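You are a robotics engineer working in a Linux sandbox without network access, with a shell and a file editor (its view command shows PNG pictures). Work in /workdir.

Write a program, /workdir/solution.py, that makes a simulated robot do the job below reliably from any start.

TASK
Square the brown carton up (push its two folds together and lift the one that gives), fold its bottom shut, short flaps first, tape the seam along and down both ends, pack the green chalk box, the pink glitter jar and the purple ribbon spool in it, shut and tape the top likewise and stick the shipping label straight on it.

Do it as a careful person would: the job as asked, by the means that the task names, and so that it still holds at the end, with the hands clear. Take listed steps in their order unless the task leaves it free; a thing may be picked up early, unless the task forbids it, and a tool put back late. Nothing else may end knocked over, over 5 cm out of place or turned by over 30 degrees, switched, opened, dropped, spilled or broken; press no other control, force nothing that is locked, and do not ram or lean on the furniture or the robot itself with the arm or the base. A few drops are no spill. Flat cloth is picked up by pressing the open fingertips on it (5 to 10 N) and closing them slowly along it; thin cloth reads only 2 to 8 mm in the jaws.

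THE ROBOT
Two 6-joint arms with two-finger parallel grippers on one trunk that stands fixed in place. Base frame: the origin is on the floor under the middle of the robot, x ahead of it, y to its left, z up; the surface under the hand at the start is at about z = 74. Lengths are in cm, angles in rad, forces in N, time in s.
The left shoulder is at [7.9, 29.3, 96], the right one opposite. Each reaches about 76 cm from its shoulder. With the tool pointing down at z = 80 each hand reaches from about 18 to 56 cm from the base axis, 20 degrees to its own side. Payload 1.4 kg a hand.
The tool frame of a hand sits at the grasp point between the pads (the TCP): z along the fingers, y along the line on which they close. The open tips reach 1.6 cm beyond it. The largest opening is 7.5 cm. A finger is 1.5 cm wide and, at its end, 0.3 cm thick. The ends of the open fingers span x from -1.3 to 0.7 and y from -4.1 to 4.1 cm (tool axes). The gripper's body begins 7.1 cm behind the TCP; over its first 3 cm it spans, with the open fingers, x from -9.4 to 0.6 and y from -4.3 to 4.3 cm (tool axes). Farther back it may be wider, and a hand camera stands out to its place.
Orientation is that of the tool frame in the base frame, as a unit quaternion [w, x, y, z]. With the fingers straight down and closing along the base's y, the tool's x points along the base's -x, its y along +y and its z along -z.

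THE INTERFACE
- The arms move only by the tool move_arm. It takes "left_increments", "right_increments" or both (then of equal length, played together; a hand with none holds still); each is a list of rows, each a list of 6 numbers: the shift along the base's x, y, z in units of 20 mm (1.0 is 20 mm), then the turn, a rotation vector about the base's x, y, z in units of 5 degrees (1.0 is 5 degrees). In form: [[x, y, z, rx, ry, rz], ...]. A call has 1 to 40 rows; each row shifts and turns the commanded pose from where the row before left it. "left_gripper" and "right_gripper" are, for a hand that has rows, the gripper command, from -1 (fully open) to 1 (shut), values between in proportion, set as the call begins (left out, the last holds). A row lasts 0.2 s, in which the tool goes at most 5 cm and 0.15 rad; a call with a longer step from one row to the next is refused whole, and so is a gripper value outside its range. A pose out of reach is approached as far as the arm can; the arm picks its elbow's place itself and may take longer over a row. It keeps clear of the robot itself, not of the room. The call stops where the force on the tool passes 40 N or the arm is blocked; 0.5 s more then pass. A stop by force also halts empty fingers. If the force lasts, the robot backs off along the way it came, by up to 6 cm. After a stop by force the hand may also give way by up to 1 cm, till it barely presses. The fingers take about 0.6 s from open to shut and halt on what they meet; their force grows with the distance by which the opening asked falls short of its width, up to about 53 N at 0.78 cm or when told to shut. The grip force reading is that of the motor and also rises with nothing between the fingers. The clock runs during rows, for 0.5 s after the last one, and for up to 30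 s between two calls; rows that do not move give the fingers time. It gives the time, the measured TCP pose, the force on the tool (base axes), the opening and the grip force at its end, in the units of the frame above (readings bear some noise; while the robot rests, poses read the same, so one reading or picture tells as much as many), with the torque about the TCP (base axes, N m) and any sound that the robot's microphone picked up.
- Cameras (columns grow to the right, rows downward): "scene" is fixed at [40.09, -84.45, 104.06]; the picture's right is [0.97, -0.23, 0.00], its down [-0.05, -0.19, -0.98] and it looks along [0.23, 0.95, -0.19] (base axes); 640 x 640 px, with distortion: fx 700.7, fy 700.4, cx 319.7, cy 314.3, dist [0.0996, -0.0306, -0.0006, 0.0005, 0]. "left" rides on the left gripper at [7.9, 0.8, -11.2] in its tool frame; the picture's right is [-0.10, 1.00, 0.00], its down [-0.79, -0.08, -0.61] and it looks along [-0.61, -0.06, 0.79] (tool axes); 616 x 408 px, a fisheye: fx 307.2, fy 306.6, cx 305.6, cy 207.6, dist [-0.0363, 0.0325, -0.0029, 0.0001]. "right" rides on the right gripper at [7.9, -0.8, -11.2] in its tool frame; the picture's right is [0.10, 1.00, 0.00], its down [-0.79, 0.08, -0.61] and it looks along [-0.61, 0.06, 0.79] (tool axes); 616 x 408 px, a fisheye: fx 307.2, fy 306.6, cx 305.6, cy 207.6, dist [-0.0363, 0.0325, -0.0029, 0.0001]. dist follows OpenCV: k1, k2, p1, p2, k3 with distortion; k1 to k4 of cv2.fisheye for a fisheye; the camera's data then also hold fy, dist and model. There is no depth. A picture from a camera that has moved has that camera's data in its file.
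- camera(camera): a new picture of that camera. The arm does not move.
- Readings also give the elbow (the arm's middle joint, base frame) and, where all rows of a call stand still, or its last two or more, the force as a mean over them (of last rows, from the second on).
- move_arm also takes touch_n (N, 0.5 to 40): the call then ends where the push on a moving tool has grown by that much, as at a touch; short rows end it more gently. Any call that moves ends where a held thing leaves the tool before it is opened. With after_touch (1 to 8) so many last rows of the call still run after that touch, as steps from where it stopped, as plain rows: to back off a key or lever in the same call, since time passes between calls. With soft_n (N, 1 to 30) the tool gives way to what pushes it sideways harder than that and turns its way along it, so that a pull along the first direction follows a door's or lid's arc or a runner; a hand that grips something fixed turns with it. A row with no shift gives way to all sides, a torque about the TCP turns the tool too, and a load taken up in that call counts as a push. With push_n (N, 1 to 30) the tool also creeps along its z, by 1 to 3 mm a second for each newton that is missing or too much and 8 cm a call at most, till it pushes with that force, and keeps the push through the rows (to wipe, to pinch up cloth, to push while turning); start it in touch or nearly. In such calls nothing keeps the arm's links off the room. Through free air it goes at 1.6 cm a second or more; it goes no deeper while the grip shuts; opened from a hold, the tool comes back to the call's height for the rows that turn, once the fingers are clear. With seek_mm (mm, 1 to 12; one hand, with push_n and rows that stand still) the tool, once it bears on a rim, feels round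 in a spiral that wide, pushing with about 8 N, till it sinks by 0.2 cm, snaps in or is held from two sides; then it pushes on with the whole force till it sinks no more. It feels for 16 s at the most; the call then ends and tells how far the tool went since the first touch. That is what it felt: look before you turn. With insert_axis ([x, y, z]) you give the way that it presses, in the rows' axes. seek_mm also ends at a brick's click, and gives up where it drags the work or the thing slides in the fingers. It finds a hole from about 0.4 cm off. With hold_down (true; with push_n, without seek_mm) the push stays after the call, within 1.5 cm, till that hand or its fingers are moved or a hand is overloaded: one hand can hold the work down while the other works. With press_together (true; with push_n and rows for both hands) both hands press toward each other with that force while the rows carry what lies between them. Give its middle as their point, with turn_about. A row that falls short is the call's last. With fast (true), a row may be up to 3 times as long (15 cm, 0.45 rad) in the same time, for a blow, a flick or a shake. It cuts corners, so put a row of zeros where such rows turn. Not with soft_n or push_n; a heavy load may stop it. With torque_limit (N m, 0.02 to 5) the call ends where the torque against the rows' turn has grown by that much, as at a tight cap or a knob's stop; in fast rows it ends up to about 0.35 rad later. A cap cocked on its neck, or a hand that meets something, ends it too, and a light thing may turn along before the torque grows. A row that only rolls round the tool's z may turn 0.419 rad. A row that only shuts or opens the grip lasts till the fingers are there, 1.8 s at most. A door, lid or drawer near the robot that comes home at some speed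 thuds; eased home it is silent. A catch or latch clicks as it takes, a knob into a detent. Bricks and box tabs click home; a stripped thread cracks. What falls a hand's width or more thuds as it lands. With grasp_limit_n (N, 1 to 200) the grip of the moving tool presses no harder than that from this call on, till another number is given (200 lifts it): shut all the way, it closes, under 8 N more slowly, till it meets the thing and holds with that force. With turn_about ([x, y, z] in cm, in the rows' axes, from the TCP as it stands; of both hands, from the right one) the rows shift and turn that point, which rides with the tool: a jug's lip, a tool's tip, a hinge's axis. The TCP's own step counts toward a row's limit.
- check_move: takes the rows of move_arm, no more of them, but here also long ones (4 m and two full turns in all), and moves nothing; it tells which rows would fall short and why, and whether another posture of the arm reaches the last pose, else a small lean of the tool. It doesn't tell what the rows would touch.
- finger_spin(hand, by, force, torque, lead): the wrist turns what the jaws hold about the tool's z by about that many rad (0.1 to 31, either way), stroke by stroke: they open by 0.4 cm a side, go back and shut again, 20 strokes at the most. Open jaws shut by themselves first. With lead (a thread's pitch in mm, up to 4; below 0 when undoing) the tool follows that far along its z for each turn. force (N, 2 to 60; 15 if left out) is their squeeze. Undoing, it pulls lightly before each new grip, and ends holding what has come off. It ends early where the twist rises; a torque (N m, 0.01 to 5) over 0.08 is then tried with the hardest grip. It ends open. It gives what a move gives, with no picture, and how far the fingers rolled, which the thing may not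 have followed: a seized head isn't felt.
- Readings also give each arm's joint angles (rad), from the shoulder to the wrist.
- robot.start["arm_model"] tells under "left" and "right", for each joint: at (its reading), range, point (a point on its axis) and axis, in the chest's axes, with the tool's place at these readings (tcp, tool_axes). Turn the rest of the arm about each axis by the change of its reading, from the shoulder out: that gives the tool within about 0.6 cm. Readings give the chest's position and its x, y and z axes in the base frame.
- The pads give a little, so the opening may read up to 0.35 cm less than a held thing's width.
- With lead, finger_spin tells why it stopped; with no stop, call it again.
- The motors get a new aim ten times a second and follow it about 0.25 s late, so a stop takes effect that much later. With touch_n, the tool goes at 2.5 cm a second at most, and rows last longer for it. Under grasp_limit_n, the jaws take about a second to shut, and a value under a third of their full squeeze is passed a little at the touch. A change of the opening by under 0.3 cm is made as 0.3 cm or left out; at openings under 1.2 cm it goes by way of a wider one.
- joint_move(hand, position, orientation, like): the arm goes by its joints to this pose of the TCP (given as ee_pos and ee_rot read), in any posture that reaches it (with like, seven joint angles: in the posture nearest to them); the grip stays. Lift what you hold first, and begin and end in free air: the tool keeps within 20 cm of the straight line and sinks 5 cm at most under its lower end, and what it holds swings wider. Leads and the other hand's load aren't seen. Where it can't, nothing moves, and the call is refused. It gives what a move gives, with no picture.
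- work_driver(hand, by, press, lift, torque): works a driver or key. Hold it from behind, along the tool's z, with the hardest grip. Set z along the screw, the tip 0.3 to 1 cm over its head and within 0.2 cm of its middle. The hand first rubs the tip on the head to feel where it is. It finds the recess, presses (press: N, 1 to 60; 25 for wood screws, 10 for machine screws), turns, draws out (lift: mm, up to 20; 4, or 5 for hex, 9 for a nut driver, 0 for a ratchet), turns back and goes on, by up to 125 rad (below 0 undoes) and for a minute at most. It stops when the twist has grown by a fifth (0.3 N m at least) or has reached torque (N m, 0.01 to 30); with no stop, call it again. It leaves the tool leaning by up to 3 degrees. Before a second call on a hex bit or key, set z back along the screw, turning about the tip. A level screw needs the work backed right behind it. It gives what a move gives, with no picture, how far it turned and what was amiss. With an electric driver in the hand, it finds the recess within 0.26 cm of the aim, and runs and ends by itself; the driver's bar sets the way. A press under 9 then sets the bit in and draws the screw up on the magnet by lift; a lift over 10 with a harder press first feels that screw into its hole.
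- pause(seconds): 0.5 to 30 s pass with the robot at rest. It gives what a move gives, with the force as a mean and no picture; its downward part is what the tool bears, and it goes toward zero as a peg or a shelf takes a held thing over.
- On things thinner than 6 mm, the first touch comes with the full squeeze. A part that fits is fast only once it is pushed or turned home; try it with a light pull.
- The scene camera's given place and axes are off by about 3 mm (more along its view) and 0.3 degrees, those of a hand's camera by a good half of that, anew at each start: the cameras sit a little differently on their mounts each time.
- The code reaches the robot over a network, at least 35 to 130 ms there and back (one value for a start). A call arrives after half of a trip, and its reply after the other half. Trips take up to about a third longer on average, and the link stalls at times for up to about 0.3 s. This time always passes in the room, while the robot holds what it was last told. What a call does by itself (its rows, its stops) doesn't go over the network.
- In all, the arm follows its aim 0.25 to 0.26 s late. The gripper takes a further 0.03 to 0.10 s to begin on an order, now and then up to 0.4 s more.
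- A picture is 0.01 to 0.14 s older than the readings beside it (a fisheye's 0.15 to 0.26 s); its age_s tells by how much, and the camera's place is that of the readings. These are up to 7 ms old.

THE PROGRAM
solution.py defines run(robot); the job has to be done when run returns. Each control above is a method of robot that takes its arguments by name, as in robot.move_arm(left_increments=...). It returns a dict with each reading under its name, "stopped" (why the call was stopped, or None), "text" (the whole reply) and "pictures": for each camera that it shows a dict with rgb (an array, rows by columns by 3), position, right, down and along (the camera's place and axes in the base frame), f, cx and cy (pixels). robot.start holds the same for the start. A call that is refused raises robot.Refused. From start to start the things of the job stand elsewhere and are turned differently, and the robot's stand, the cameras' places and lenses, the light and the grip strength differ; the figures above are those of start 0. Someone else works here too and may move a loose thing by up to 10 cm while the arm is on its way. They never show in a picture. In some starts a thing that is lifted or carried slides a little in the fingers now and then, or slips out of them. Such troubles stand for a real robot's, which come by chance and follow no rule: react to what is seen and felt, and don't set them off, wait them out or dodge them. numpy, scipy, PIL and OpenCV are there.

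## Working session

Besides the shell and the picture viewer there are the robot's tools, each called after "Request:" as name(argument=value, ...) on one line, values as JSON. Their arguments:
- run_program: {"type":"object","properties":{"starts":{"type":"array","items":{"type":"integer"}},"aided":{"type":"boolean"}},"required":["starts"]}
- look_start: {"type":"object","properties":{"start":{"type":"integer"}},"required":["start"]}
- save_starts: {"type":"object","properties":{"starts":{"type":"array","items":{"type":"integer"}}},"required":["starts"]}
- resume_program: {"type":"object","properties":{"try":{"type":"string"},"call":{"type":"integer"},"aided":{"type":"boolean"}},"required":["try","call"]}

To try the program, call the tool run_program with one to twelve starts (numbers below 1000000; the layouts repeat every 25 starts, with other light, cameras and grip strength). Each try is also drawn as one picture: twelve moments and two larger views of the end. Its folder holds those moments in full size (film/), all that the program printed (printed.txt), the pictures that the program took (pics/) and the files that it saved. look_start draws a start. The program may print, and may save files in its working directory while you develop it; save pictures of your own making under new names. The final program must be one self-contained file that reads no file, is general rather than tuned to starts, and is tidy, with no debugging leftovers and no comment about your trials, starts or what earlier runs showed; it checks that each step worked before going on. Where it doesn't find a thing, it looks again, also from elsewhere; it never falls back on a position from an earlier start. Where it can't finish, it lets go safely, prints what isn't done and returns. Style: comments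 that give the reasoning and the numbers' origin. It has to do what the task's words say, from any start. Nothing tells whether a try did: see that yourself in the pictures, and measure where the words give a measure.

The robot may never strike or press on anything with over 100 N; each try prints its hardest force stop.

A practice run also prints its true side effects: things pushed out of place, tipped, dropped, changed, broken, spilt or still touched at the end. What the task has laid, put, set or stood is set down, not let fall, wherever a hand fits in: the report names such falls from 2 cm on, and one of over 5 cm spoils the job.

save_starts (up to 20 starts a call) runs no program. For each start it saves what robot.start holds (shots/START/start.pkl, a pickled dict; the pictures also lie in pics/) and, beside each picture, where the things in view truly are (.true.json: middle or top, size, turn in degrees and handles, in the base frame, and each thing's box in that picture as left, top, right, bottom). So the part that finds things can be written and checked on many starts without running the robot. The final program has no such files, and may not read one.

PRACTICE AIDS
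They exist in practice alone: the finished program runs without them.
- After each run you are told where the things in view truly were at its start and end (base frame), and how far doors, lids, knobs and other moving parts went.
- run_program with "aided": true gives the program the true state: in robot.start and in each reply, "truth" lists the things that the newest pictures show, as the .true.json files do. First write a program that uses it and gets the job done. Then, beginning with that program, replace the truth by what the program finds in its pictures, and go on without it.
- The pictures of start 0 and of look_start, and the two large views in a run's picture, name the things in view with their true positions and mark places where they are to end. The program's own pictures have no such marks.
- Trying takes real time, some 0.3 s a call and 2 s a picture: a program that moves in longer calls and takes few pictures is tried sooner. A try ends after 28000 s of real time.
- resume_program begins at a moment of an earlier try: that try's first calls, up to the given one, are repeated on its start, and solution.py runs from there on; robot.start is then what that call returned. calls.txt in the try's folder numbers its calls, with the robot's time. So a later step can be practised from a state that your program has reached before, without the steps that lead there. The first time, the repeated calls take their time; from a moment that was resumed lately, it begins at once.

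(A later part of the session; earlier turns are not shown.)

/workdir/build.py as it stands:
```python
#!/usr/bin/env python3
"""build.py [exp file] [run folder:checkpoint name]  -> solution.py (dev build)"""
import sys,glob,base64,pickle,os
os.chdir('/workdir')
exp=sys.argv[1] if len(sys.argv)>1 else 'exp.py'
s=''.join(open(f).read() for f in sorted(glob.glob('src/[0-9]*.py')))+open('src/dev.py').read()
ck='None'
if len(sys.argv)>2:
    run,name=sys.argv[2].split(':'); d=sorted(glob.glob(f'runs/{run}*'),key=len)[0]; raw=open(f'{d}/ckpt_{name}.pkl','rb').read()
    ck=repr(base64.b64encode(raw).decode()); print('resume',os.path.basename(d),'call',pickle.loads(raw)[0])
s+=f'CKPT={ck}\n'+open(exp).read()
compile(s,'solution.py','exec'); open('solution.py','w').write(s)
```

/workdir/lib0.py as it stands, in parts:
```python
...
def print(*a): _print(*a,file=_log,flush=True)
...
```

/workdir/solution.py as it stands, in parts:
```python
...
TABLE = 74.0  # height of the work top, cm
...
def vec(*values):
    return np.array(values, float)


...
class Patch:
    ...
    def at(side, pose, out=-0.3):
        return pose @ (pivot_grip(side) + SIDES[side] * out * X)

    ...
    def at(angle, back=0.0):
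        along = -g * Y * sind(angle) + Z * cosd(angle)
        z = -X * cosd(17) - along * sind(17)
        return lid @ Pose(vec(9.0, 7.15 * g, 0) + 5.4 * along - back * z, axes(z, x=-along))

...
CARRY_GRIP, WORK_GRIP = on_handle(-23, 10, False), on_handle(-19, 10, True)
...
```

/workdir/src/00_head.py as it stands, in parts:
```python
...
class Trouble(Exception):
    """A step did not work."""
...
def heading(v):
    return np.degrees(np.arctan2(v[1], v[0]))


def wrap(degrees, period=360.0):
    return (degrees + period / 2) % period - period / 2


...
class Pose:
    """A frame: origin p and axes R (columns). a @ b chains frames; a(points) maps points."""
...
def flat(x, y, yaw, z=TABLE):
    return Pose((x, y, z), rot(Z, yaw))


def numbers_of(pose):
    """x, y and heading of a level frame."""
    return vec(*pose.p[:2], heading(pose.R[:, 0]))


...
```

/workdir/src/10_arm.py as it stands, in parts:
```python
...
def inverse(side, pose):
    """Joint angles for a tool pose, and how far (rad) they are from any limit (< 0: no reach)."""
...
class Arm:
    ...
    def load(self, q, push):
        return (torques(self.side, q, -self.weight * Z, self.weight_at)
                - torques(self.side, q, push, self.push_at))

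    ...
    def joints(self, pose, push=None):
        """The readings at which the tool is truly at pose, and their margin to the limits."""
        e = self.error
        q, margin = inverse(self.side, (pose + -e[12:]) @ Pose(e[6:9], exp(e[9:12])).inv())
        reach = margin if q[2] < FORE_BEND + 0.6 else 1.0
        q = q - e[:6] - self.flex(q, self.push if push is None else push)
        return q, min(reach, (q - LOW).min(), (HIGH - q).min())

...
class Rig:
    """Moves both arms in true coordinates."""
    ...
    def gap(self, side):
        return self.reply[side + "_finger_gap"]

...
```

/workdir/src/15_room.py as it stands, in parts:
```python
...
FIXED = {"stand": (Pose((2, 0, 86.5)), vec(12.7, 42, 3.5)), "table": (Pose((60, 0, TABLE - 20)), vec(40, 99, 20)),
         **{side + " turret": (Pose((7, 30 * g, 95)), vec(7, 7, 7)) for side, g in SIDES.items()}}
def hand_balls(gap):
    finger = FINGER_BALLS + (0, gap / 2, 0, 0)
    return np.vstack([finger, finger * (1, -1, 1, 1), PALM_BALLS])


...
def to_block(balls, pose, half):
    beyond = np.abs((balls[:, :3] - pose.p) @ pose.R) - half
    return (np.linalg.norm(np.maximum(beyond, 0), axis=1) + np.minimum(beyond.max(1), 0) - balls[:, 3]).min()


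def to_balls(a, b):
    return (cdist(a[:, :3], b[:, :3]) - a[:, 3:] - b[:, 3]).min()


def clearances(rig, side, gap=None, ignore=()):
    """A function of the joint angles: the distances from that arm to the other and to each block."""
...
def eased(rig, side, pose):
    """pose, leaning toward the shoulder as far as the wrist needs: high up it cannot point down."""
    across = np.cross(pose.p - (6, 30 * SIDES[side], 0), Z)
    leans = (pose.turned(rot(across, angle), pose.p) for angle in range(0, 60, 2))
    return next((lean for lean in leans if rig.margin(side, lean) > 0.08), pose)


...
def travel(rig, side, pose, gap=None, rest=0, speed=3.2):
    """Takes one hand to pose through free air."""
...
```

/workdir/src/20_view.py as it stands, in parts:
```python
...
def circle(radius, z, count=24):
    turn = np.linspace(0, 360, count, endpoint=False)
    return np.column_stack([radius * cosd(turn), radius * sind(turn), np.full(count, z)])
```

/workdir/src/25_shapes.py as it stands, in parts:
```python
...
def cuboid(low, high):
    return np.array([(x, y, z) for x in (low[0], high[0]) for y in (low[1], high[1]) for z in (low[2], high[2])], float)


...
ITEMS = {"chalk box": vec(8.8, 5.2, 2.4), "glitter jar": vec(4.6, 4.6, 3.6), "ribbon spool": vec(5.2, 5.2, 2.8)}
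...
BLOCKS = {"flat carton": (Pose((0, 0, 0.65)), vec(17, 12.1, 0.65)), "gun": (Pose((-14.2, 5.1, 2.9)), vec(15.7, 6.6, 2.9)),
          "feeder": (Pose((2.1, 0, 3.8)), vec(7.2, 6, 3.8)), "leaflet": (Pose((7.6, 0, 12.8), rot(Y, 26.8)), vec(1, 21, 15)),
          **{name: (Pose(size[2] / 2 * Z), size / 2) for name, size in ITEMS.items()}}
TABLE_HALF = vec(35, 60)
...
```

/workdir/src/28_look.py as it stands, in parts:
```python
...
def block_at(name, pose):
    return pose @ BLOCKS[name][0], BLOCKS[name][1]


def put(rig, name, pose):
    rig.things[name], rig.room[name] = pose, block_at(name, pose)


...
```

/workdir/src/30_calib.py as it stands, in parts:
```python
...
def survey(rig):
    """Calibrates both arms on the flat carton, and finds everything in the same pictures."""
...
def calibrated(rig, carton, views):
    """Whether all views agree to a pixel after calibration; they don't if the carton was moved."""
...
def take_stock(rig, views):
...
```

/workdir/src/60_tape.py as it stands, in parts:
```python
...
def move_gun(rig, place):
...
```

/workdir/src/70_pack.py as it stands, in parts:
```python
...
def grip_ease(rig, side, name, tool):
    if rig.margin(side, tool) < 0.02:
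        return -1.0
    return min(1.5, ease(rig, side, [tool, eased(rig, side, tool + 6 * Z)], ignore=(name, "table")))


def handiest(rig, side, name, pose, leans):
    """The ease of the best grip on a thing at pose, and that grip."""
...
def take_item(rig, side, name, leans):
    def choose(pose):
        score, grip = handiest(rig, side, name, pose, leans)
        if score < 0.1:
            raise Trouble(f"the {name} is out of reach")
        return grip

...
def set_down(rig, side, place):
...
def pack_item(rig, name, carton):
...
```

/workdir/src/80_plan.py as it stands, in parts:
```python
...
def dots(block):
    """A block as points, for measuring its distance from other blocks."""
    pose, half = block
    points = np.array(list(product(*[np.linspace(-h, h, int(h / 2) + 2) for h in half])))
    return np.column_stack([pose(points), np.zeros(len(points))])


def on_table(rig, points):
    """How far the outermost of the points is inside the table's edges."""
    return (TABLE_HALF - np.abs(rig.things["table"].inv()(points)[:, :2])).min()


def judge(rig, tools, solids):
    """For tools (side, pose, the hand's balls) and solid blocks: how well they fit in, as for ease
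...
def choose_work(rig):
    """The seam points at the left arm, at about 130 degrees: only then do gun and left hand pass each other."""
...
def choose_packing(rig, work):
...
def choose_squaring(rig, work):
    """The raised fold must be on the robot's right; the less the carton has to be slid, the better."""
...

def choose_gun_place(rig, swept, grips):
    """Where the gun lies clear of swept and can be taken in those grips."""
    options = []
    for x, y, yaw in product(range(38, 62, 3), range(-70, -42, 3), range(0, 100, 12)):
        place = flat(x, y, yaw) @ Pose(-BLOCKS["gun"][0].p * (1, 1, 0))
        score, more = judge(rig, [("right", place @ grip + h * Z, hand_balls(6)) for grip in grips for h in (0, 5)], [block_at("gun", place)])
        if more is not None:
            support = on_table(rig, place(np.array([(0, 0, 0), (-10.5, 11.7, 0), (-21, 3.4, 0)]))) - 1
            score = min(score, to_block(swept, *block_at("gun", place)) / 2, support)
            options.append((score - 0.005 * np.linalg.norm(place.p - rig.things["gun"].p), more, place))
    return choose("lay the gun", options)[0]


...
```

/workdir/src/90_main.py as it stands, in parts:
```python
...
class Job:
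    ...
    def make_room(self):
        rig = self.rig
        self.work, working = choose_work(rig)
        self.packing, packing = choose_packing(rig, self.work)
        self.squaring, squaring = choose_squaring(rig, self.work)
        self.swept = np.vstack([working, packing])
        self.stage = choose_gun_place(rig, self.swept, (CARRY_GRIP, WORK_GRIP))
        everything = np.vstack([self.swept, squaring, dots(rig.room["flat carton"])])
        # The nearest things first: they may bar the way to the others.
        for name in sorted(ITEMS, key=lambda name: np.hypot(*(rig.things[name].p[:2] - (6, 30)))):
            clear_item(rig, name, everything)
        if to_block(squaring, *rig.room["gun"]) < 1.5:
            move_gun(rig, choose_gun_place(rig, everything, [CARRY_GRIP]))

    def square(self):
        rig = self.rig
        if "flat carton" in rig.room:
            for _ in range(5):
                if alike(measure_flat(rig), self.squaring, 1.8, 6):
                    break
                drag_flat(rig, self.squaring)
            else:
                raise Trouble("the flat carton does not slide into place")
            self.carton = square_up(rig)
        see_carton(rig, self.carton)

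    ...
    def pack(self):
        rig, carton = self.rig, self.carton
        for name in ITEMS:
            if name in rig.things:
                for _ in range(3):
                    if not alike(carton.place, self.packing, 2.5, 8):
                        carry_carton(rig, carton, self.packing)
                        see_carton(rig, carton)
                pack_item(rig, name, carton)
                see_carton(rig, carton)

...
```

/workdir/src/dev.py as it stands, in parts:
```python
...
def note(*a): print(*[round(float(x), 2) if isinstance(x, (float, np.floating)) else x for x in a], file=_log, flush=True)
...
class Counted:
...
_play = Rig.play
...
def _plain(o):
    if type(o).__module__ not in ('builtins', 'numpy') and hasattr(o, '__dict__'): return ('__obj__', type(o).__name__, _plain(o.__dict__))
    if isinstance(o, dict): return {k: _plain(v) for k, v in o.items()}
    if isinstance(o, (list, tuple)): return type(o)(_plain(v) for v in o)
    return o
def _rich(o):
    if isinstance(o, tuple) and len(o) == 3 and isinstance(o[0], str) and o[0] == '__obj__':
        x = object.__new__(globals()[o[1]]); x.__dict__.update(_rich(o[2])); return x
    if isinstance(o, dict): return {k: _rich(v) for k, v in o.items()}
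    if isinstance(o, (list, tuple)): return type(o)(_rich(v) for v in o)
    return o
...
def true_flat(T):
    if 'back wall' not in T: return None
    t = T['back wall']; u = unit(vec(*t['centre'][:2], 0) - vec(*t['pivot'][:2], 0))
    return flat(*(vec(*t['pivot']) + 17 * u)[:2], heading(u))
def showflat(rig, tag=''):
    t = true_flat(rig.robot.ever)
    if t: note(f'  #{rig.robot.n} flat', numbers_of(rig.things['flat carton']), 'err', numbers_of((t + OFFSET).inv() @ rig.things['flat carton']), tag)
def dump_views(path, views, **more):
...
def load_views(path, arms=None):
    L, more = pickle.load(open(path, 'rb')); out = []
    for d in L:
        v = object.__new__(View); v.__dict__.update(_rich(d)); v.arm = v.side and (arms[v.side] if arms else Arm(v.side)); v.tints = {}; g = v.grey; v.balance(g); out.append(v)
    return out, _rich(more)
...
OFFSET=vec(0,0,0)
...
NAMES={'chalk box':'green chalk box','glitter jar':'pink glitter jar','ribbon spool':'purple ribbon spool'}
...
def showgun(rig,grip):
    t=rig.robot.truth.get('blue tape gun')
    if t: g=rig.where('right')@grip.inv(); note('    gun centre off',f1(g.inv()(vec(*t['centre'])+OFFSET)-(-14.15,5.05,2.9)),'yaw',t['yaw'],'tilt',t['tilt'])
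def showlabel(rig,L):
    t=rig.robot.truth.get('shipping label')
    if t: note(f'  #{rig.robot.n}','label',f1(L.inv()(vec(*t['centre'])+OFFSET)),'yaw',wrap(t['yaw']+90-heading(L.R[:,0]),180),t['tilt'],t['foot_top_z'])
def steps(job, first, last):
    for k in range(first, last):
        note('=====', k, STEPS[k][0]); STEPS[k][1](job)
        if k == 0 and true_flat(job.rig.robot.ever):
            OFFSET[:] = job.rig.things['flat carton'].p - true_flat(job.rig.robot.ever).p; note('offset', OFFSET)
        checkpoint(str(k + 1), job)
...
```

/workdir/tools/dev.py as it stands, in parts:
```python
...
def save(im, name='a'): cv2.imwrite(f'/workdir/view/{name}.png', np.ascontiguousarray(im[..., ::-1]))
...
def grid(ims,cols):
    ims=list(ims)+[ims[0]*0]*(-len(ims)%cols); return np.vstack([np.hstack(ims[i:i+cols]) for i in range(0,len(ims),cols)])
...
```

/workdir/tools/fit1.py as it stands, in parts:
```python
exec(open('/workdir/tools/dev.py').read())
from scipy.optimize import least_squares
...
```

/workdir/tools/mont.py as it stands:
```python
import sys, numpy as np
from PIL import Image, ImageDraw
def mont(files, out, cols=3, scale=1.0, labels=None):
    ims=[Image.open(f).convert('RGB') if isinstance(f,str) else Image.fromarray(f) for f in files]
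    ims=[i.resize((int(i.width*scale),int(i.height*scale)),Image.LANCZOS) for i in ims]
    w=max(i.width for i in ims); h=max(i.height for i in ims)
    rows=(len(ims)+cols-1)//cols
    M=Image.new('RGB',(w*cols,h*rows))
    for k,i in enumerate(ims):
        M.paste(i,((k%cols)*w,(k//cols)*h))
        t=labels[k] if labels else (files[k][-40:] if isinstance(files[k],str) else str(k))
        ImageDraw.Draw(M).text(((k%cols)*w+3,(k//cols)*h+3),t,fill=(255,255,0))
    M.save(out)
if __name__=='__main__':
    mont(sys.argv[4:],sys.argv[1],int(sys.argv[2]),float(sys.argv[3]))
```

```bash
cd /workdir; cat > tools/dry.py <<'E'
exec(open('/workdir/tools/dev.py').read())
class Fake:
    n=0; truth={}; ever={}
    def pause(s,**k): return {}
def _dry_send(self,told,gaps=None,**o):
    for s in told:
        a=self.arms[s]; a.read=a.joints(a.aim)[0]
        if gaps and gaps.get(s) is not None: self.reply[s+'_finger_gap']=max(gaps[s],GRIPGAP.get(s,0))
    self.robot.n+=1; ROWS[0]+=len(told[s])
GRIPGAP={}; ROWS=[0]
Rig.send=_dry_send
def _dry_play(self,paths,gaps=None,*a,**o):
    out=''
    for s,P in paths.items():
        m=min(self.arms[s].joints(p)[1] for p in P); d=clearances(self,s,(gaps or {}).get(s))
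        D=np.min([d(inverse(s,p)[0]) for p in P[::2]+P[-1:]],0); names=['ahead','arm']+list({**FIXED,**self.room})
        bad=[f'{n}={v:.1f}' for n,v in zip(names,D) if v<DRY_MIN[0] and n not in DRY_IGNORE]
        if m<DRY_MIN[1] or bad: out+=f' {s[0]} m={m:.2f} '+' '.join(bad)
    if out:
        import inspect; f=[x for x in inspect.stack()[1:7] if x.function not in('go','shift','grip','travel','_dry_play','rise')][0]
        print(f'  dry#{self.robot.n} {f.function}:{f.lineno}',out)
    return _play(self,paths,gaps,*a,**o)
DRY_MIN=[0.5,0.03]; DRY_IGNORE={'table'}
Rig.play=_dry_play
def _folder(run): return sorted(glob.glob(f'/workdir/runs/{run}*'),key=len)[0]
def dry_job(ck):
    run,name=ck.split(':'); n,o=pickle.load(open(_folder(run)+f'/ckpt_{name}.pkl','rb')); job,OFFSET[:],ever=_rich(o)
    job.rig.robot=Fake(); job.rig.robot.ever=ever; return job
def old_rig(ck):
    run,name=ck.split(':'); n,o=pickle.load(open(_folder(run)+f'/ckpt_{name}.pkl','rb')); rig,S=_rich(o)
    rig.robot=Fake(); rig.things={}; rig.scene_error=Pose()
    for a in rig.arms.values(): a.holds=None
    return rig
def st(*a,**k): pass
showbox=checkpoint=dump_views=showgun=showitem=showlabel=showflat=angles_=compare=st
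def surveyed(k,run='066'):
    rig=old_rig(f'{run}_start{k}:raw'); V,M=load_views(f'/workdir/runs/{run}_start{k}/survey.pkl',rig.arms); f=f'/tmp/cal2_{run}_{k}.pkl'
    if os.path.exists(f):
        errs,poses,c,rig.scene_error=_rich(pickle.load(open(f,'rb')))
        for a,e in zip(rig.arms.values(),errs): a.error=e
        for v,p in zip(V,poses): v.pose=p
        put(rig,'flat carton',c)
    else:
        assert calibrated(rig,M['carton'],V); pickle.dump(_plain(([a.error for a in rig.arms.values()],[v.pose for v in V],rig.things['flat carton'],rig.scene_error)),open(f,'wb'))
    return rig,V,M['truth']
TRUE={**NAMES,'gun':'blue tape gun','feeder':'shipping label'}
def true_pose(T,n):
    if n=='flat carton': return true_flat(T)
    t=T.get(TRUE.get(n))
    if t is None: return None
    p=flat(*t['centre'][:2],t['yaw']+90*(n=='feeder'))
    return p@Pose((14.15,-5.05,0)) if n=='gun' else p
E
cat > /tmp/t1.py <<'E'
exec(open('/workdir/tools/dry.py').read())
import time
for k in map(int,sys.argv[1:]):
    t=time.time(); rig,V,T=surveyed(k); print('==',k,list(rig.room),time.time()-t)
    rig.room.setdefault('unseen',(Pose((60,0,TABLE)),vec(40,99,8))); rig.room.setdefault('far side',(Pose((83,0,TABLE)),vec(20,99,28)))
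    take_stock(rig,V); print('table',numbers_of(rig.things['table']),time.time()-t)
    off=rig.things['flat carton'].p-true_flat(T).p
    for n,p in rig.things.items():
        tp=true_pose(T,n)
        if tp: print('   ',n,numbers_of(p),'err',(p.p-tp.p-off)[:2],'%.1f'%wrap(heading(p.R[:,0])-heading(tp.R[:,0]),180))
    rig.robot=None; pickle.dump(_plain(rig),open(f'/tmp/stock_{k}.pkl','wb'))
E
(python3 /tmp/t1.py 1 6 11 16 > /tmp/o1 2>&1 &  python3 /tmp/t1.py 18 19 24 > /tmp/o2 2>&1; wait); cat /tmp/o1 /tmp/o2
```

```text
calibration 20 0.53 [  53.6  -20.1 -169.5]
== 1 ['unseen', 'far side', 'flat carton'] 4.6554083824157715
  sees leaflet [ 79.  -19.2  -6.9] 0.64 20
  sees feeder [64.1 19.6 38.1] 0.63 20
  sees gun [ 71.5 -43.3  10.6] 0.7 20
  sees chalk box [38.4 -4.2 10.7] 0.74 20
  sees ribbon spool [57.4  1.6  0. ] 0.71 20
  sees glitter jar [44.6  5.3  0. ] 0.58 20
table [ 66.7 -17.2  -1. ] 29.032930374145508
    flat carton [  53.6  -20.1 -169.5] err [0. 0.] -0.5
    feeder [64.1 19.6 38.1] err [ 0.1 -0.4] 3.1
    gun [ 71.5 -43.3  10.6] err [ 0.1 -0.8] -1.4
    chalk box [38.4 -4.2 10.7] err [0.3 0. ] -0.3
    ribbon spool [57.4  1.6  0. ] err [ 0.2 -0.2] 78.0
    glitter jar [44.6  5.3  0. ] err [ 0.1 -0.1] -39.0
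calibration 19 0.5 [ 49.3 -21.1 121.6]
== 6 ['unseen', 'far side', 'flat carton'] 3.705038547515869
  sees leaflet [ 71.  -12.3   2.1] 0.67 20
  sees feeder [ 47.2  21.  -15.9] 0.74 20
  sees gun [ 64.6 -49.7  24.2] 0.72 20
  sees chalk box [30.9  0.5 94.9] 0.72 20
  sees ribbon spool [37.9 14.   0. ] 0.74 20
  sees glitter jar [43.9  2.2  0. ] 0.49 20
table [ 57.4 -23.    1. ] 29.95921015739441
    flat carton [ 49.3 -21.1 121.6] err [0. 0.] 0.9
    feeder [ 47.2  21.  -15.9] err [-0.9 -0.2] 1.1
    gun [ 64.6 -49.7  24.2] err [ 1.  -0.4] -0.8
    chalk box [30.9  0.5 94.9] err [ 0.1 -0.1] -0.1
    ribbon spool [37.9 14.   0. ] err [-0.2 -0.2] 69.0
    glitter jar [43.9  2.2  0. ] err [-0.4 -0.4] -59.0
calibration 19 0.42 [ 48.3 -35.5  74.5]
== 11 ['unseen', 'far side', 'flat carton'] 5.646509170532227
  sees leaflet [ 80.9 -37.1   3.6] 0.62 20
  sees feeder [ 62.   -1.9 -31.4] 0.68 20
  sees gun [ 75.5 -55.9  32.1] 0.71 20
  sees chalk box [46.1  2.3 97.5] 0.66 20
  sees ribbon spool [55. 17.  0.] 0.7 20
  sees glitter jar [36.6 -5.6  0. ] 0.59 20
table [ 67. -31.   0.] 32.47852683067322
    flat carton [ 48.3 -35.5  74.5] err [0. 0.] 0.2
    feeder [ 62.   -1.9 -31.4] err [-0.6 -0.1] 0.6
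    gun [ 75.5 -55.9  32.1] err [ 0.7 -0.4] -2.9
    chalk box [46.1  2.3 97.5] err [-0.1 -0.1] 0.5
    ribbon spool [55. 17.  0.] err [-0.1  0.3] -71.0
    glitter jar [36.6 -5.6  0. ] err [-0.1 -0.3] -36.0
calibration 20 0.54 [ 54.5 -20.8 155.8]
== 16 ['unseen', 'far side', 'flat carton'] 2.385266065597534
  sees leaflet [ 76.8 -22.1  -7.2] 0.66 20
  sees feeder [56.7 26.1 -8.2] 0.74 20
  sees gun [ 70.5 -53.   20.1] 0.67 20
  sees chalk box [ 46.5   7.8 -25. ] 0.74 20
  sees ribbon spool [59.6 -3.1  0. ] 0.75 20
  sees glitter jar [41.4 20.3  0. ] 0.52 20
table [ 67. -16.   0.] 14.25765585899353
    flat carton [ 54.5 -20.8 155.8] err [0. 0.] 0.6
    feeder [56.7 26.1 -8.2] err [ 0.  -0.9] 0.8
    gun [ 70.5 -53.   20.1] err [ 1.1 -0.6] -0.9
    chalk box [ 46.5   7.8 -25. ] err [-0.1 -0.2] 1.0
    ribbon spool [59.6 -3.1  0. ] err [-0.1 -0. ] -5.0
    glitter jar [41.4 20.3  0. ] err [-0.2 -0.4] 36.0
calibration 19 0.51 [ 53.4 -20.  124.9]
== 18 ['unseen', 'far side', 'flat carton'] 4.397059440612793
  sees leaflet [ 75.4 -22.3   6.9] 0.63 20
  sees feeder [57.2  6.1 27. ] 0.66 20
  sees gun [ 71.7 -60.8  19. ] 0.71 20
  sees chalk box [45.9 19.7 63. ] 0.69 20
  sees ribbon spool [46.2  3.8  0. ] 0.8 20
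  sees glitter jar [34.2 -2.8  0. ] 0.71 20
table [ 62.5 -26.9   1. ] 28.26276206970215
    flat carton [ 53.4 -20.  124.9] err [0. 0.] 0.9
    feeder [57.2  6.1 27. ] err [-0.7 -0.1] 1.0
    gun [ 71.7 -60.8  19. ] err [0.9 0. ] 1.0
    chalk box [45.9 19.7 63. ] err [-0.6 -0.1] 3.0
    ribbon spool [46.2  3.8  0. ] err [-0.3 -0.1] -24.0
    glitter jar [34.2 -2.8  0. ] err [-0.1 -0.3] 76.0
calibration 20 0.49 [ 36.6 -13.1  93.8]
== 19 ['unseen', 'far side', 'flat carton'] 3.66804838180542
  sees leaflet [ 67.9 -18.2   6.4] 0.6 20
  sees feeder [ 54.8  14.8 -13.5] 0.8 20
  sees gun [ 61.  -51.4  -0.1] 0.71 20
  sees chalk box [ 41.4  11.4 -14.1] 0.68 20
  sees ribbon spool [31.4 32.6  0. ] 0.69 20
  sees glitter jar [34.6 20.8  0. ] 0.55 20
table [ 57.3 -16.    1. ] 30.389269590377808
    flat carton [ 36.6 -13.1  93.8] err [0. 0.] 1.5
    feeder [ 54.8  14.8 -13.5] err [-0.5  0.4] 0.5
    gun [ 61.  -51.4  -0.1] err [ 0.8 -0.2] -2.1
    chalk box [ 41.4  11.4 -14.1] err [-0.2  0. ] -0.1
    ribbon spool [31.4 32.6  0. ] err [-0.5  0.1] -57.0
    glitter jar [34.6 20.8  0. ] err [-0.4 -0.5] 18.0
calibration 18 0.51 [ 44.3 -39.1  64.3]
== 24 ['unseen', 'far side', 'flat carton'] 5.983285427093506
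  sees leaflet [ 67.  -27.1  -8.7] 0.67 20
  sees feeder [49.9 11.1 -8.2] 0.78 20
  sees gun [ 79.4 -68.5   5.7] 0.71 20
  sees chalk box [ 38.    1.  -20.7] 0.68 20
  sees ribbon spool [35.6 16.8  0. ] 0.73 20
  sees glitter jar [ 53.1 -16.4   0. ] 0.48 20
table [ 62.4 -32.1  -1. ] 32.50867486000061
    flat carton [ 44.3 -39.1  64.3] err [0. 0.] -0.1
    feeder [49.9 11.1 -8.2] err [0.4 0.1] 0.8
    gun [ 79.4 -68.5   5.7] err [-0.1 -0.6] -2.3
    chalk box [ 38.    1.  -20.7] err [ 0.5 -0.1] -2.7
    ribbon spool [35.6 16.8  0. ] err [ 0.5 -0.2] -71.0
    glitter jar [ 53.1 -16.4   0. ] err [-0.1 -0.2] -64.0
```

```bash
cd /workdir; cat > /tmp/t2.py <<'E'
exec(open('/workdir/tools/dry.py').read())
import time,traceback
def close_in(rig, side, name, choose, gap, hover=6.0):
    before=rig.things[name]; grip=choose(before)
    travel(rig, side, eased(rig, side, before @ grip + hover * Z), gap=gap, rest=2)
    GRIPGAP[side]=ITEMS[name][1] if name in ITEMS else 2.2 if name=='gun' else 0
    return before,grip
def find(rig,name,side): return rig.things[name]
for k in sys.argv[1:]:
    t=time.time(); rig=_rich(pickle.load(open(f'/tmp/stock_{k}.pkl','rb'))); rig.robot=Fake(); print('==',k); ROWS[0]=0
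    job=Job(rig); job.gun_home=rig.things['gun']
    try: job.make_room()
    except Trouble as e: print('TROUBLE',e,[f.name for f in traceback.extract_tb(e.__traceback__)])
    print('time %.0f'%(time.time()-t),'rows',ROWS[0])
E
(python3 /tmp/t2.py 1 6 11 16 > /tmp/o1 2>&1 &  python3 /tmp/t2.py 18 19 24 > /tmp/o2 2>&1; wait); cat /tmp/o1 /tmp/o2
```

```text
== 1
  place to fold and tape [ 49. -17. 135.] 0.99
  place to pack [40. -4. 50.] 0.72
  stand 20 86 right [105, -1]
  place to square the carton [ 48. -19.  81.] 0.56
  place to lay the gun [ 59.  -62.9  24. ] 1.08
  dry#2 take_item:59  l m=0.41 glitter jar=-0.0
  dry#3 take_item:60  l m=0.41 glitter jar=-0.0
  moves glitter jar left [44.6  5.3  0. ] [38. 24.  0.]
  moves chalk box left [38.4 -4.2 10.7] [48. 24. 40.]
  dry#21 take_item:57  l m=0.99 ribbon spool=0.4
  dry#22 take_item:59  l m=0.95 ribbon spool=-0.3
  dry#23 take_item:60  l m=0.95 ribbon spool=-0.3
  moves ribbon spool left [57.4  1.6  0. ] [38. 16.  0.]
  place to lay the gun [ 68. -60.  12.] 1.11
  dry#31 take_gun:35  r m=0.75 gun=-1.9
  dry#32 take_gun:37  r m=0.82 gun=-3.7
  dry#33 take_gun:38  r m=0.89 gun=-3.7
  dry#38 lay_gun:57  r m=0.21 gun=-3.2
time 21 rows 233
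== 6
  place to fold and tape [ 47.5 -15.5 131. ] 1.07
  place to pack [38. -4. 50.] 1.0
  stand 20 82 right [105, -1]
  place to square the carton [ 48. -25.  81.] 0.86
  place to lay the gun [ 62.  -56.9  24. ] 1.08
  moves chalk box left [30.9  0.5 94.9] [34. 24. 40.]
  dry#12 take_item:59  l m=0.36 glitter jar=0.2
  dry#13 take_item:60  l m=0.42 glitter jar=0.2
  moves glitter jar left [43.9  2.2  0. ] [ 40.  32. 180.]
  place to lay the gun [ 64.2 -69.1   0. ] 1.02
  dry#21 take_gun:35  r m=0.60 gun=-1.9
  dry#22 take_gun:37  r m=0.68 gun=-3.7
  dry#23 take_gun:38  r m=0.75 gun=-3.7
  dry#28 lay_gun:57  r m=0.15 gun=-3.2
time 18 rows 194
== 11
  place to fold and tape [ 46. -20. 131.] 0.8
  place to pack [38.  0. 70.] 0.14
  stand 32 88 right [105, -1]
  place to square the carton [ 42. -25.  92.] 0.37
  place to lay the gun [ 65.  -56.9  24. ] 1.07
  dry#2 take_item:59  l m=0.37 glitter jar=0.3
  dry#3 take_item:60  l m=0.37 glitter jar=0.3
  moves glitter jar left [36.6 -5.6  0. ] [38. 24. 20.]
  moves chalk box left [46.1  2.3 97.5] [40. 14. 40.]
  moves chalk box left [40. 14. 40.] [40. 14. 40.]
  moves chalk box left [40. 14. 40.] [40. 14. 40.]
  moves chalk box left [40. 14. 40.] [40. 14. 40.]
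TROUBLE found no place for the chalk box ['<module>', 'make_room', 'clear_item']
time 19 rows 218
== 16
  place to fold and tape [ 47.5 -17.  131. ] 1.09
  place to pack [42. -2. 50.] 1.1
  stand 32 84 right [105, -1]
  place to square the carton [ 42. -16.  92.] 0.73
  place to lay the gun [ 62.  -56.9  24. ] 1.07
  moves chalk box left [ 46.5   7.8 -25. ] [38. 30.  0.]
  dry#11 take_item:57  l m=0.93 ribbon spool=0.3
  dry#12 take_item:59  l m=0.88 ribbon spool=-0.3
  dry#13 take_item:60  l m=0.88 ribbon spool=-0.3
  moves ribbon spool left [59.6 -3.1  0. ] [44. 38.  0.]
time 19 rows 149
== 18
  place to fold and tape [ 46. -20. 131.] 0.6
  place to pack [36. -8. 40.] 1.02
  stand 38 88 right [105, -1]
  place to square the carton [ 42. -19. 103.] 0.24
  place to lay the gun [ 62.  -59.9  24. ] 1.07
  dry#2 take_item:59  l m=0.39 glitter jar=0.3
  dry#3 take_item:60  l m=0.39 glitter jar=0.3
  moves glitter jar left [34.2 -2.8  0. ] [38. 24. 20.]
  dry#12 take_item:59  l m=0.43 ribbon spool=-0.4
  dry#13 take_item:60  l m=0.43 ribbon spool=-0.4
  moves ribbon spool left [46.2  3.8  0. ] [34. 16.  0.]
time 19 rows 117
== 19
  place to fold and tape [ 47.5 -17.  131. ] 1.04
  place to pack [36. -6. 50.] 1.14
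  stand 32 82 right [105, -1]
  place to square the carton [ 42. -25.  92.] 0.82
  place to lay the gun [ 56.  -65.9  24. ] 1.12
  moves chalk box left [ 41.4  11.4 -14.1] [44. 26. 40.]
  place to lay the gun [ 61.2 -69.1   0. ] 1.11
  dry#11 take_gun:35  r m=0.83 gun=-1.9
  dry#12 take_gun:37  r m=0.94 gun=-3.7
  dry#13 take_gun:38  r m=1.00 gun=-3.7
  dry#18 lay_gun:57  r m=0.42 gun=-3.2
time 18 rows 116
== 24
  place to fold and tape [ 46. -20. 131.] 0.7
  place to pack [38. -6. 40.] 0.89
  stand 29 88 right [105, -1]
  place to square the carton [ 42. -31.  81.] 0.86
  place to lay the gun [ 49.5 -51.3  60. ] 1.03
  moves chalk box left [ 38.    1.  -20.7] [36.  6.  0.]
  moves chalk box left [36.  6.  0.] [36.  6.  0.]
  moves chalk box left [36.  6.  0.] [36.  6.  0.]
  moves chalk box left [36.  6.  0.] [36.  6.  0.]
TROUBLE found no place for the chalk box ['<module>', 'make_room', 'clear_item']
time 19 rows 156
```

```bash
cd /workdir; cat >> tools/dry.py <<'E'
def topdown(rig,swept=None,marks=(),S=5,zmax=90):
    im=np.full((80*S,150*S,3),255,np.uint8); px=lambda p:(int((60-p[1])*S),int((90-p[0])*S))
    if swept is not None:
        for b in sorted(swept,key=lambda b:-(b[2]-b[3])):
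            h=b[2]-b[3]-TABLE
            if h<zmax-TABLE: c=int(np.clip(120+h*9,120,245)); cv2.circle(im,px(b),max(1,int(b[3]*S)),(255,c,c),-1)
    for n,(p,h) in {**rig.room,'table':(rig.things['table'],vec(*TABLE_HALF,0))}.items():
        cv2.polylines(im,[cv2.convexHull(np.array([px(q) for q in p(cuboid(-h,h))],np.int32))],True,(0,0,0),1); cv2.putText(im,n[:5],px(p.p),0,0.4,(0,0,160))
    for p,c in marks: cv2.circle(im,px(p),2,c,-1)
    for g in (1,-1): cv2.circle(im,px((6,30*g)),7*S,(0,0,0))
    for x in range(20,90,10): cv2.putText(im,str(x),px((x,60)),0,0.35,(0,120,0))
    for y in range(-80,60,10): cv2.putText(im,str(y),px((11,y)),0,0.35,(0,120,0))
    return im
E
cat > /tmp/t3.py <<'E'
exec(open('/workdir/tools/dry.py').read())
ims=[]
for k in sys.argv[1:]:
    rig=_rich(pickle.load(open(f'/tmp/stock_{k}.pkl','rb'))); rig.robot=Fake()
    work, working = choose_work(rig); packing, pk = choose_packing(rig, work); sq,sqq=choose_squaring(rig,work)
    swept=np.vstack([working,pk,sqq]); marks=[]
    room=dict(rig.room)
    for n in ITEMS: del rig.room[n]
    for x,y in product(range(24,62,3),range(-12,46,3)):
        n=sum(handiest(rig,'left','chalk box',flat(x,y,yaw),PACKING_LEANS)[0]>0.6 for yaw in range(0,180,30))
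        if n: marks.append(((x,y),(0,40*n,0)))
    rig.room=room
    ims.append(topdown(rig,swept,marks))
save(grid(ims,2))
E
rm -f view/a.png; python3 /tmp/t3.py 11 24 18 6
```

```text
  place to fold and tape [ 46. -20. 131.] 0.8
  place to pack [38.  0. 70.] 0.14
  stand 32 88 right [105, -1]
  place to square the carton [ 42. -25.  92.] 0.37Traceback (most recent call last):
  File "/tmp/t3.py", line 13, in <module>
    ims.append(topdown(rig,swept,marks))
               ~~~~~~~^^^^^^^^^^^^^^^^^
  File "<string>", line 61, in topdown
cv2.error: OpenCV(4.12.0) :-1: error: (-5:Bad argument) in function 'circle'
> Overload resolution failed:
>  - Scalar value for argument 'color' is not numeric
>  - Scalar value for argument 'color' is not numeric
```

```bash
cd /workdir; sed -i 's/(0,40\*n,0)/(0,int(40*n),0)/' /tmp/t3.py; rm -f view/a.png; python3 /tmp/t3.py 11 24 18 6 | tail -1
```

```text
  place to square the carton [ 48. -25.  81.] 0.86
```

View /workdir/view/a.png

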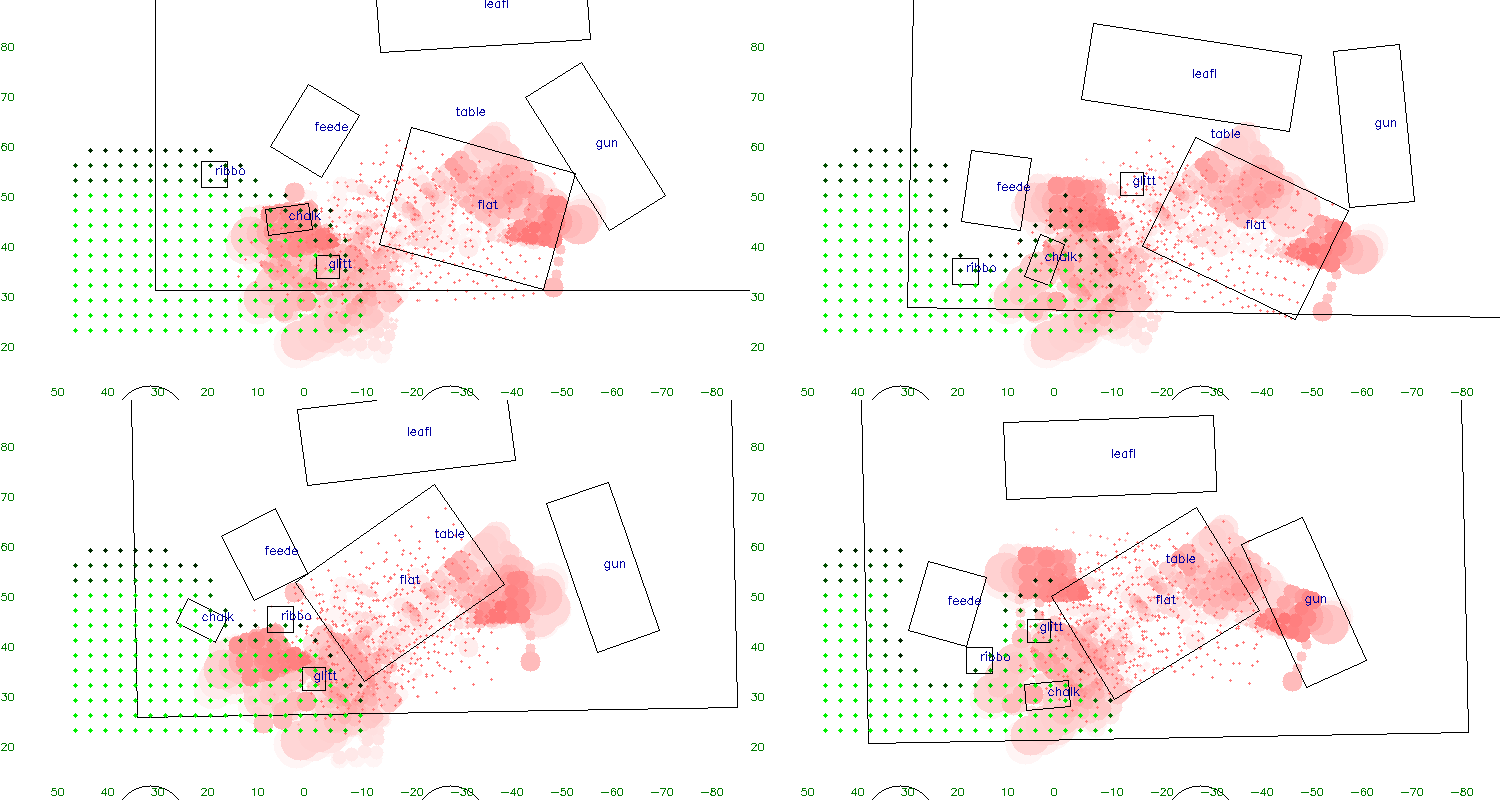

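```bash
cd /workdir; python3 - <<'E'
s=open('src/80_plan.py').read()
a=s.index('def choose_gun_place')
s=s[:a]+'''def gun_places(rig, swept, grips):
    """Options, as for choose, to lay the gun clear of swept where it can be taken in those grips."""
    for x, y, yaw in product(range(38, 62, 3), range(-70, -42, 3), range(0, 100, 12)):
        place = flat(x, y, yaw) @ Pose(-BLOCKS["gun"][0].p * (1, 1, 0))
        score, more = judge(rig, [("right", place @ grip + h * Z, hand_balls(6)) for grip in grips for h in (0, 5)], [block_at("gun", place)])
        if more is not None:
            support = on_table(rig, place(np.array([(0, 0, 0), (-10.5, 11.7, 0), (-21, 3.4, 0)]))) - 1
            score = min(score, to_block(swept, *block_at("gun", place)) / 2, support)
            yield score - 0.005 * np.linalg.norm(place.p - rig.things["gun"].p), more, place


def clear_item(rig, name, swept, needed):
    """Moves a thing till its place has the best grade to be had, which must be the needed one at least:
    1 if the left hand reaches it, 2 if it is also clear of swept, 3 if it can be packed from there."""
    def grade(pose, least=0):
        clear = to_block(swept, *block_at(name, pose)) > 1.5
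        if clear and handiest(rig, "left", name, pose, PACKING_LEANS)[0] > 0.6:
            return 3
        return 1 + clear if least <= 1 + clear and handiest(rig, "left", name, pose, MOVING_LEANS)[0] > 0.3 else 0

    def places(side, grip, least):
        # The table's near left corner is filled first: there may be little room.
        corner = rig.things["table"]((6 - TABLE_HALF[0], TABLE_HALF[1] - 6, 0))
        others = [block for other, block in rig.room.items() if other != name]
        for x, y in sorted(product(range(24, 62, 2), range(-24, 46, 2)), key=lambda at: np.hypot(at[0] - max(corner[0], 32), at[1] - min(corner[1], 32))):
            spot = vec(x, y, TABLE + 1.5, ITEMS[name][1] / 2)[None]
            if on_table(rig, spot[:, :3]) > 4 and (least < 2 or to_balls(swept, spot) > 2) and min(to_block(spot, *block) for block in others) > 3:
                for pose in (flat(x, y, yaw) for yaw in range(0, 360, 20)):
                    if (grip_ease(rig, side, name, pose @ grip) > 0.6 and grade(pose, least) >= least
                            and min(to_block(dots(block_at(name, pose)), *block) for block in others) > 2):
                        yield pose

    def better(side, grip):
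        return next((place for least in range(3, grade(rig.things[name]), -1) for place in places(side, grip, least)), None)

    for _ in range(4):
        side = "left" if grade(rig.things[name]) else "right"
        if not better(side, handiest(rig, side, name, rig.things[name], MOVING_LEANS)[1]):
            break
        grip = take_item(rig, side, name, MOVING_LEANS)
        place = better(side, grip) or rig.things[name]
        note("  moves", name, side, numbers_of(rig.things[name]), numbers_of(place), grade(place))  # DEV
        set_down(rig, side, place)
    if grade(rig.things[name]) < needed:
        raise Trouble(f"found no place for the {name}")
'''
open('src/80_plan.py','w').write(s)
s=open('src/90_main.py').read()
a=s.index('        self.stage = choose_gun_place'); b=s.index('    def square(self)')
s=s[:a]+'''        everything = np.vstack([self.swept, squaring, dots(rig.room["flat carton"])])
        # The nearest things first: they may bar the way to the others.
        for name in sorted(ITEMS, key=lambda name: np.hypot(*(rig.things[name].p[:2] - (6, 30)))):
            clear_item(rig, name, everything, 2)
        # The gun is turned on the table for the working grip; at once if it is in the way anyhow.
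        self.stage, _ = choose("lay the gun", gun_places(rig, self.swept, (CARRY_GRIP, WORK_GRIP)))
        if to_block(squaring, *rig.room["gun"]) < 1.5:
            both = [option for option in gun_places(rig, everything, (CARRY_GRIP, WORK_GRIP)) if option[0] > 0.6]
            aside, _ = choose("lay the gun aside", both or gun_places(rig, everything, [CARRY_GRIP]))
            self.stage = aside if both else self.stage
            move_gun(rig, aside)

'''+s[b:]
s=s.replace('''                pack_item(rig, name, carton)
''','''                clear_item(rig, name, dots(rig.room["carton"]), 3)
                pack_item(rig, name, carton)
''')
open('src/90_main.py','w').write(s)
E
sed -i "s/^DRY_MIN=.*/DRY_MIN=[0.5,0.03]; DRY_IGNORE={'table'}/" tools/dry.py; sed -i "s/^for k in sys.argv/DRY_IGNORE|={'gun',*ITEMS}\nfor k in sys.argv/" /tmp/t2.py
(python3 /tmp/t2.py 1 6 11 16 > /tmp/o1 2>&1 &  python3 /tmp/t2.py 18 19 24 > /tmp/o2 2>&1; wait); cat /tmp/o1 /tmp/o2 | grep -v "fold and\|to pack\|stand\|square"
```

```text
== 1
  moves glitter jar left [44.6  5.3  0. ] [38. 32. 20.] 3
  moves chalk box left [38.4 -4.2 10.7] [ 46.  28. 100.] 3
  moves ribbon spool left [57.4  1.6  0. ] [38. 22.  0.] 3
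  place to lay the gun [ 59.  -62.9  24. ] 1.08
  place to lay the gun aside [ 59.  -62.9  24. ] 1.08
time 20 rows 247
== 6
  moves chalk box left [30.9  0.5 94.9] [32. 30. 60.] 3
  moves glitter jar left [43.9  2.2  0. ] [26. 22. 20.] 3
  place to lay the gun [ 62.  -56.9  24. ] 1.08
  place to lay the gun aside [ 56. -69.  12.] 1.01
time 18 rows 187
== 11
  moves glitter jar left [36.6 -5.6  0. ] [38. 22. 20.] 3
  moves chalk box left [46.1  2.3 97.5] [48. 24. 60.] 3
  place to lay the gun [ 65.  -56.9  24. ] 1.07
time 18 rows 116
== 16
  moves chalk box left [ 46.5   7.8 -25. ] [38. 32.  0.] 3
  moves ribbon spool left [59.6 -3.1  0. ] [48. 38.  0.] 3
  place to lay the gun [ 62.  -56.9  24. ] 1.07
time 19 rows 145
== 18
  moves glitter jar left [34.2 -2.8  0. ] [32. 26. 20.] 3
  moves ribbon spool left [46.2  3.8  0. ] [40. 28. 80.] 3
  place to lay the gun [ 62.  -59.9  24. ] 1.07
time 17 rows 123
== 19
  moves chalk box left [ 41.4  11.4 -14.1] [40. 32. 80.] 3
  place to lay the gun [ 56.  -65.9  24. ] 1.12
  place to lay the gun aside [ 53. -69.  12.] 1.1
time 18 rows 116
== 24
  moves chalk box left [ 38.    1.  -20.7] [ 42.  24. -80.] 3
  moves glitter jar left [ 53.1 -16.4   0. ] [34.  8.  0.] 3
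  place to lay the gun [ 49.5 -51.3  60. ] 1.03
time 18 rows 153
```

```bash
cd /workdir; cat > exp.py <<'E'
def experiment(robot):
    job=Job(Rig(Counted(robot))); steps(job,0,12)
E
cp exp.py tools/exp_all.py; ./build.py
```

```text
(no output)
```

Request:
run_program(starts=[8,16], aided=true)

```text
start 8: the program ran to its end; ended at 70 s after 39 calls; force stops 0; side effects: none; picture: runs/067_start8/film.png
truly, at the start (base frame, cm): brown carton middle [47.0, -15.0, 74.2], turned -90.0 degrees; green chalk box middle [43.2, 24.5, 75.2], turned 86.0 degrees; brown carton inside top [42.5, -15.0, 81.3], turned -90.0 degrees; pink glitter jar middle [36.2, 15.4, 75.8], turned -156.0 degrees; purple ribbon spool middle [64.9, 1.5, 75.4], turned -24.0 degrees; shipping label middle [58.8, 12.5, 81.5], turned -90.0 degrees; brown carton left bottom flap middle [38.8, -12.0, 74.8], turned to 0.0 degrees (shut 90.0, open 0.0); brown carton front bottom flap middle [38.4, -15.0, 74.2], turned to 0.0 degrees (shut 90.0, open 0.0); brown carton left wall middle [47.0, -12.0, 74.8], turned to 2.0 degrees (shut 90.0, open 0.0); brown carton back bottom flap middle [38.4, -29.0, 75.1], turned to 0.0 degrees (shut 90.0, open 0.0); brown carton back wall middle [47.0, -29.0, 75.1], turned to 178.0 degrees (shut 90.0, open 0.0); brown carton left top flap middle [55.2, -12.0, 74.8], turned to 0.0 degrees (shut 90.0, open 0.0); label feeder middle [62.1, 12.5, 77.7], turned -90.0 degrees; brown carton front top flap middle [55.6, -15.0, 74.2], turned to 0.0 degrees (shut 90.0, open 0.0); brown carton back top flap middle [55.6, -29.0, 75.1], turned to 0.0 degrees (shut 90.0, open 0.0)
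truly, at the end (base frame, cm): brown carton middle [47.0, -15.0, 74.2], turned -90.0 degrees; green chalk box middle [43.2, 24.5, 75.2], turned 86.0 degrees; brown carton inside top [42.5, -15.0, 81.3], turned -90.0 degrees; pink glitter jar middle [36.2, 15.4, 75.8], turned -156.0 degrees; purple ribbon spool middle [64.9, 1.5, 75.4], turned -24.0 degrees; shipping label middle [58.8, 12.5, 81.5], turned -90.0 degrees; brown carton right bottom flap middle [38.8, -32.0, 74.4], turned to -0.0 degrees (shut 90.0, open 0.0); blue tape gun middle [51.9, -55.1, 76.9], turned 10.0 degrees; brown carton back bottom flap middle [38.4, -29.0, 75.1], turned to 0.0 degrees (shut 90.0, open 0.0); brown carton right wall middle [47.0, -32.0, 74.4], turned to 2.0 degrees (shut 90.0, open 0.0); brown carton back wall middle [47.0, -29.0, 75.1], turned to 178.0 degrees (shut 90.0, open 0.0); brown carton back top flap middle [55.6, -29.0, 75.1], turned to 0.0 degrees (shut 90.0, open 0.0)
truly, parts that move: brown carton left bottom flap turns from 90 (shut) to 0 (open) degrees: 0 at the start, 0 to 0 on the way, 0 at the end; brown carton front bottom flap turns from 90 (shut) to 0 (open) degrees: 0 at the start, 0 to 0 on the way, 0 at the end; brown carton left wall turns from 90 (shut) to 0 (open) degrees: 2 at the start, 2 to 2 on the way, 2 at the end; brown carton back bottom flap turns from 90 (shut) to 0 (open) degrees: 0 at the start, 0 to 0 on the way, 0 at the end; brown carton back wall turns from 90 (shut) to 0 (open) degrees: 178 at the start, 178 to 178 on the way, 178 at the end; brown carton left top flap turns from 90 (shut) to 0 (open) degrees: 0 at the start, 0 to 0 on the way, 0 at the end; brown carton front top flap turns from 90 (shut) to 0 (open) degrees: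 0 at the start, 0 to 0 on the way, 0 at the end; brown carton back top flap turns from 90 (shut) to 0 (open) degrees: 0 at the start, 0 to 0 on the way, 0 at the end

start 16: the program ran to its end; ended at 290 s after 140 calls; force stops 0; side effects: none; picture: runs/067_start16/film.png
truly, at the start (base frame, cm): brown carton middle [49.1, -18.8, 74.2], turned -25.0 degrees; green chalk box middle [47.6, 6.9, 75.2], turned 154.0 degrees; brown carton inside top [47.2, -22.9, 81.3], turned -25.0 degrees; pink glitter jar middle [42.6, 19.6, 75.8], turned 144.0 degrees; purple ribbon spool middle [60.7, -4.2, 75.4], turned 5.0 degrees; shipping label middle [57.7, 25.9, 81.5], turned -99.0 degrees; brown carton left bottom flap middle [42.9, -25.0, 74.8], turned to 0.0 degrees (shut 90.0, open 0.0); brown carton left wall middle [46.4, -17.5, 74.8], turned to 2.0 degrees (shut 90.0, open 0.0); brown carton front bottom flap middle [45.5, -26.6, 74.2], turned to 0.0 degrees (shut 90.0, open 0.0); brown carton left top flap middle [49.9, -10.1, 74.8], turned to 0.0 degrees (shut 90.0, open 0.0); brown carton front top flap middle [52.8, -11.0, 74.2], turned to 0.0 degrees (shut 90.0, open 0.0); brown carton back bottom flap middle [58.1, -32.6, 75.1], turned to 0.0 degrees (shut 90.0, open 0.0); brown carton back wall middle [61.8, -24.8, 75.1], turned to 178.0 degrees (shut 90.0, open 0.0); label feeder middle [60.9, 25.3, 77.7], turned -99.0 degrees; brown carton back top flap middle [65.5, -16.9, 75.1], turned to 0.0 degrees (shut 90.0, open 0.0)
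truly, at the end (base frame, cm): brown carton middle [38.1, -8.8, 74.2], turned -48.0 degrees; green chalk box middle [39.7, 31.2, 75.2], turned 80.0 degrees; brown carton inside top [34.8, -11.7, 81.3], turned -48.0 degrees; pink glitter jar middle [42.6, 19.6, 75.8], turned 144.0 degrees; purple ribbon spool middle [49.0, 29.1, 75.4], turned 53.0 degrees; shipping label middle [57.7, 25.9, 81.5], turned -99.0 degrees; brown carton back wall middle [47.4, -19.2, 75.1], turned to 178.0 degrees (shut 90.0, open 0.0); brown carton back bottom flap middle [40.9, -25.0, 75.1], turned to 0.0 degrees (shut 90.0, open 0.0); brown carton back top flap middle [53.9, -13.5, 75.1], turned to 0.0 degrees (shut 90.0, open 0.0); brown carton front bottom flap middle [31.7, -14.5, 74.2], turned to 0.2 degrees (shut 90.0, open 0.0); brown carton left wall middle [36.1, -6.5, 74.8], turned to 2.0 degrees (shut 90.0, open 0.0); brown carton right top flap middle [55.6, -16.0, 74.4], turned to -0.0 degrees (shut 90.0, open 0.0); brown carton left bottom flap middle [29.9, -12.0, 74.8], turned to 0.2 degrees (shut 90.0, open 0.0); brown carton front top flap middle [44.6, -3.0, 74.2], turned to 0.1 degrees (shut 90.0, open 0.0); brown carton left top flap middle [42.3, -1.0, 74.8], turned to 0.0 degrees (shut 90.0, open 0.0); blue tape gun middle [55.4, -53.8, 76.9], turned 21.0 degrees
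truly, parts that move: brown carton left bottom flap turns from 90 (shut) to 0 (open) degrees: 0 at the start, 0 to 0.2 on the way, 0.2 at the end; brown carton left wall turns from 90 (shut) to 0 (open) degrees: 2 at the start, 2 to 2 on the way, 2 at the end; brown carton front bottom flap turns from 90 (shut) to 0 (open) degrees: 0 at the start, 0 to 0.2 on the way, 0.2 at the end; brown carton left top flap turns from 90 (shut) to 0 (open) degrees: 0 at the start, 0 to 0 on the way, 0 at the end; brown carton front top flap turns from 90 (shut) to 0 (open) degrees: 0 at the start, 0 to 0.1 on the way, 0.1 at the end; brown carton back bottom flap turns from 90 (shut) to 0 (open) degrees: 0 at the start, 0 to 0 on the way, 0 at the end; brown carton back wall turns from 90 (shut) to 0 (open) degrees: 178 at the start, 178 to 178 on the way, 178 at the end; brown carton back top flap turns from 90 (shut) to 0 (open) degrees: 0 at the start, 0 to 0 on the way, 0 at the end
```

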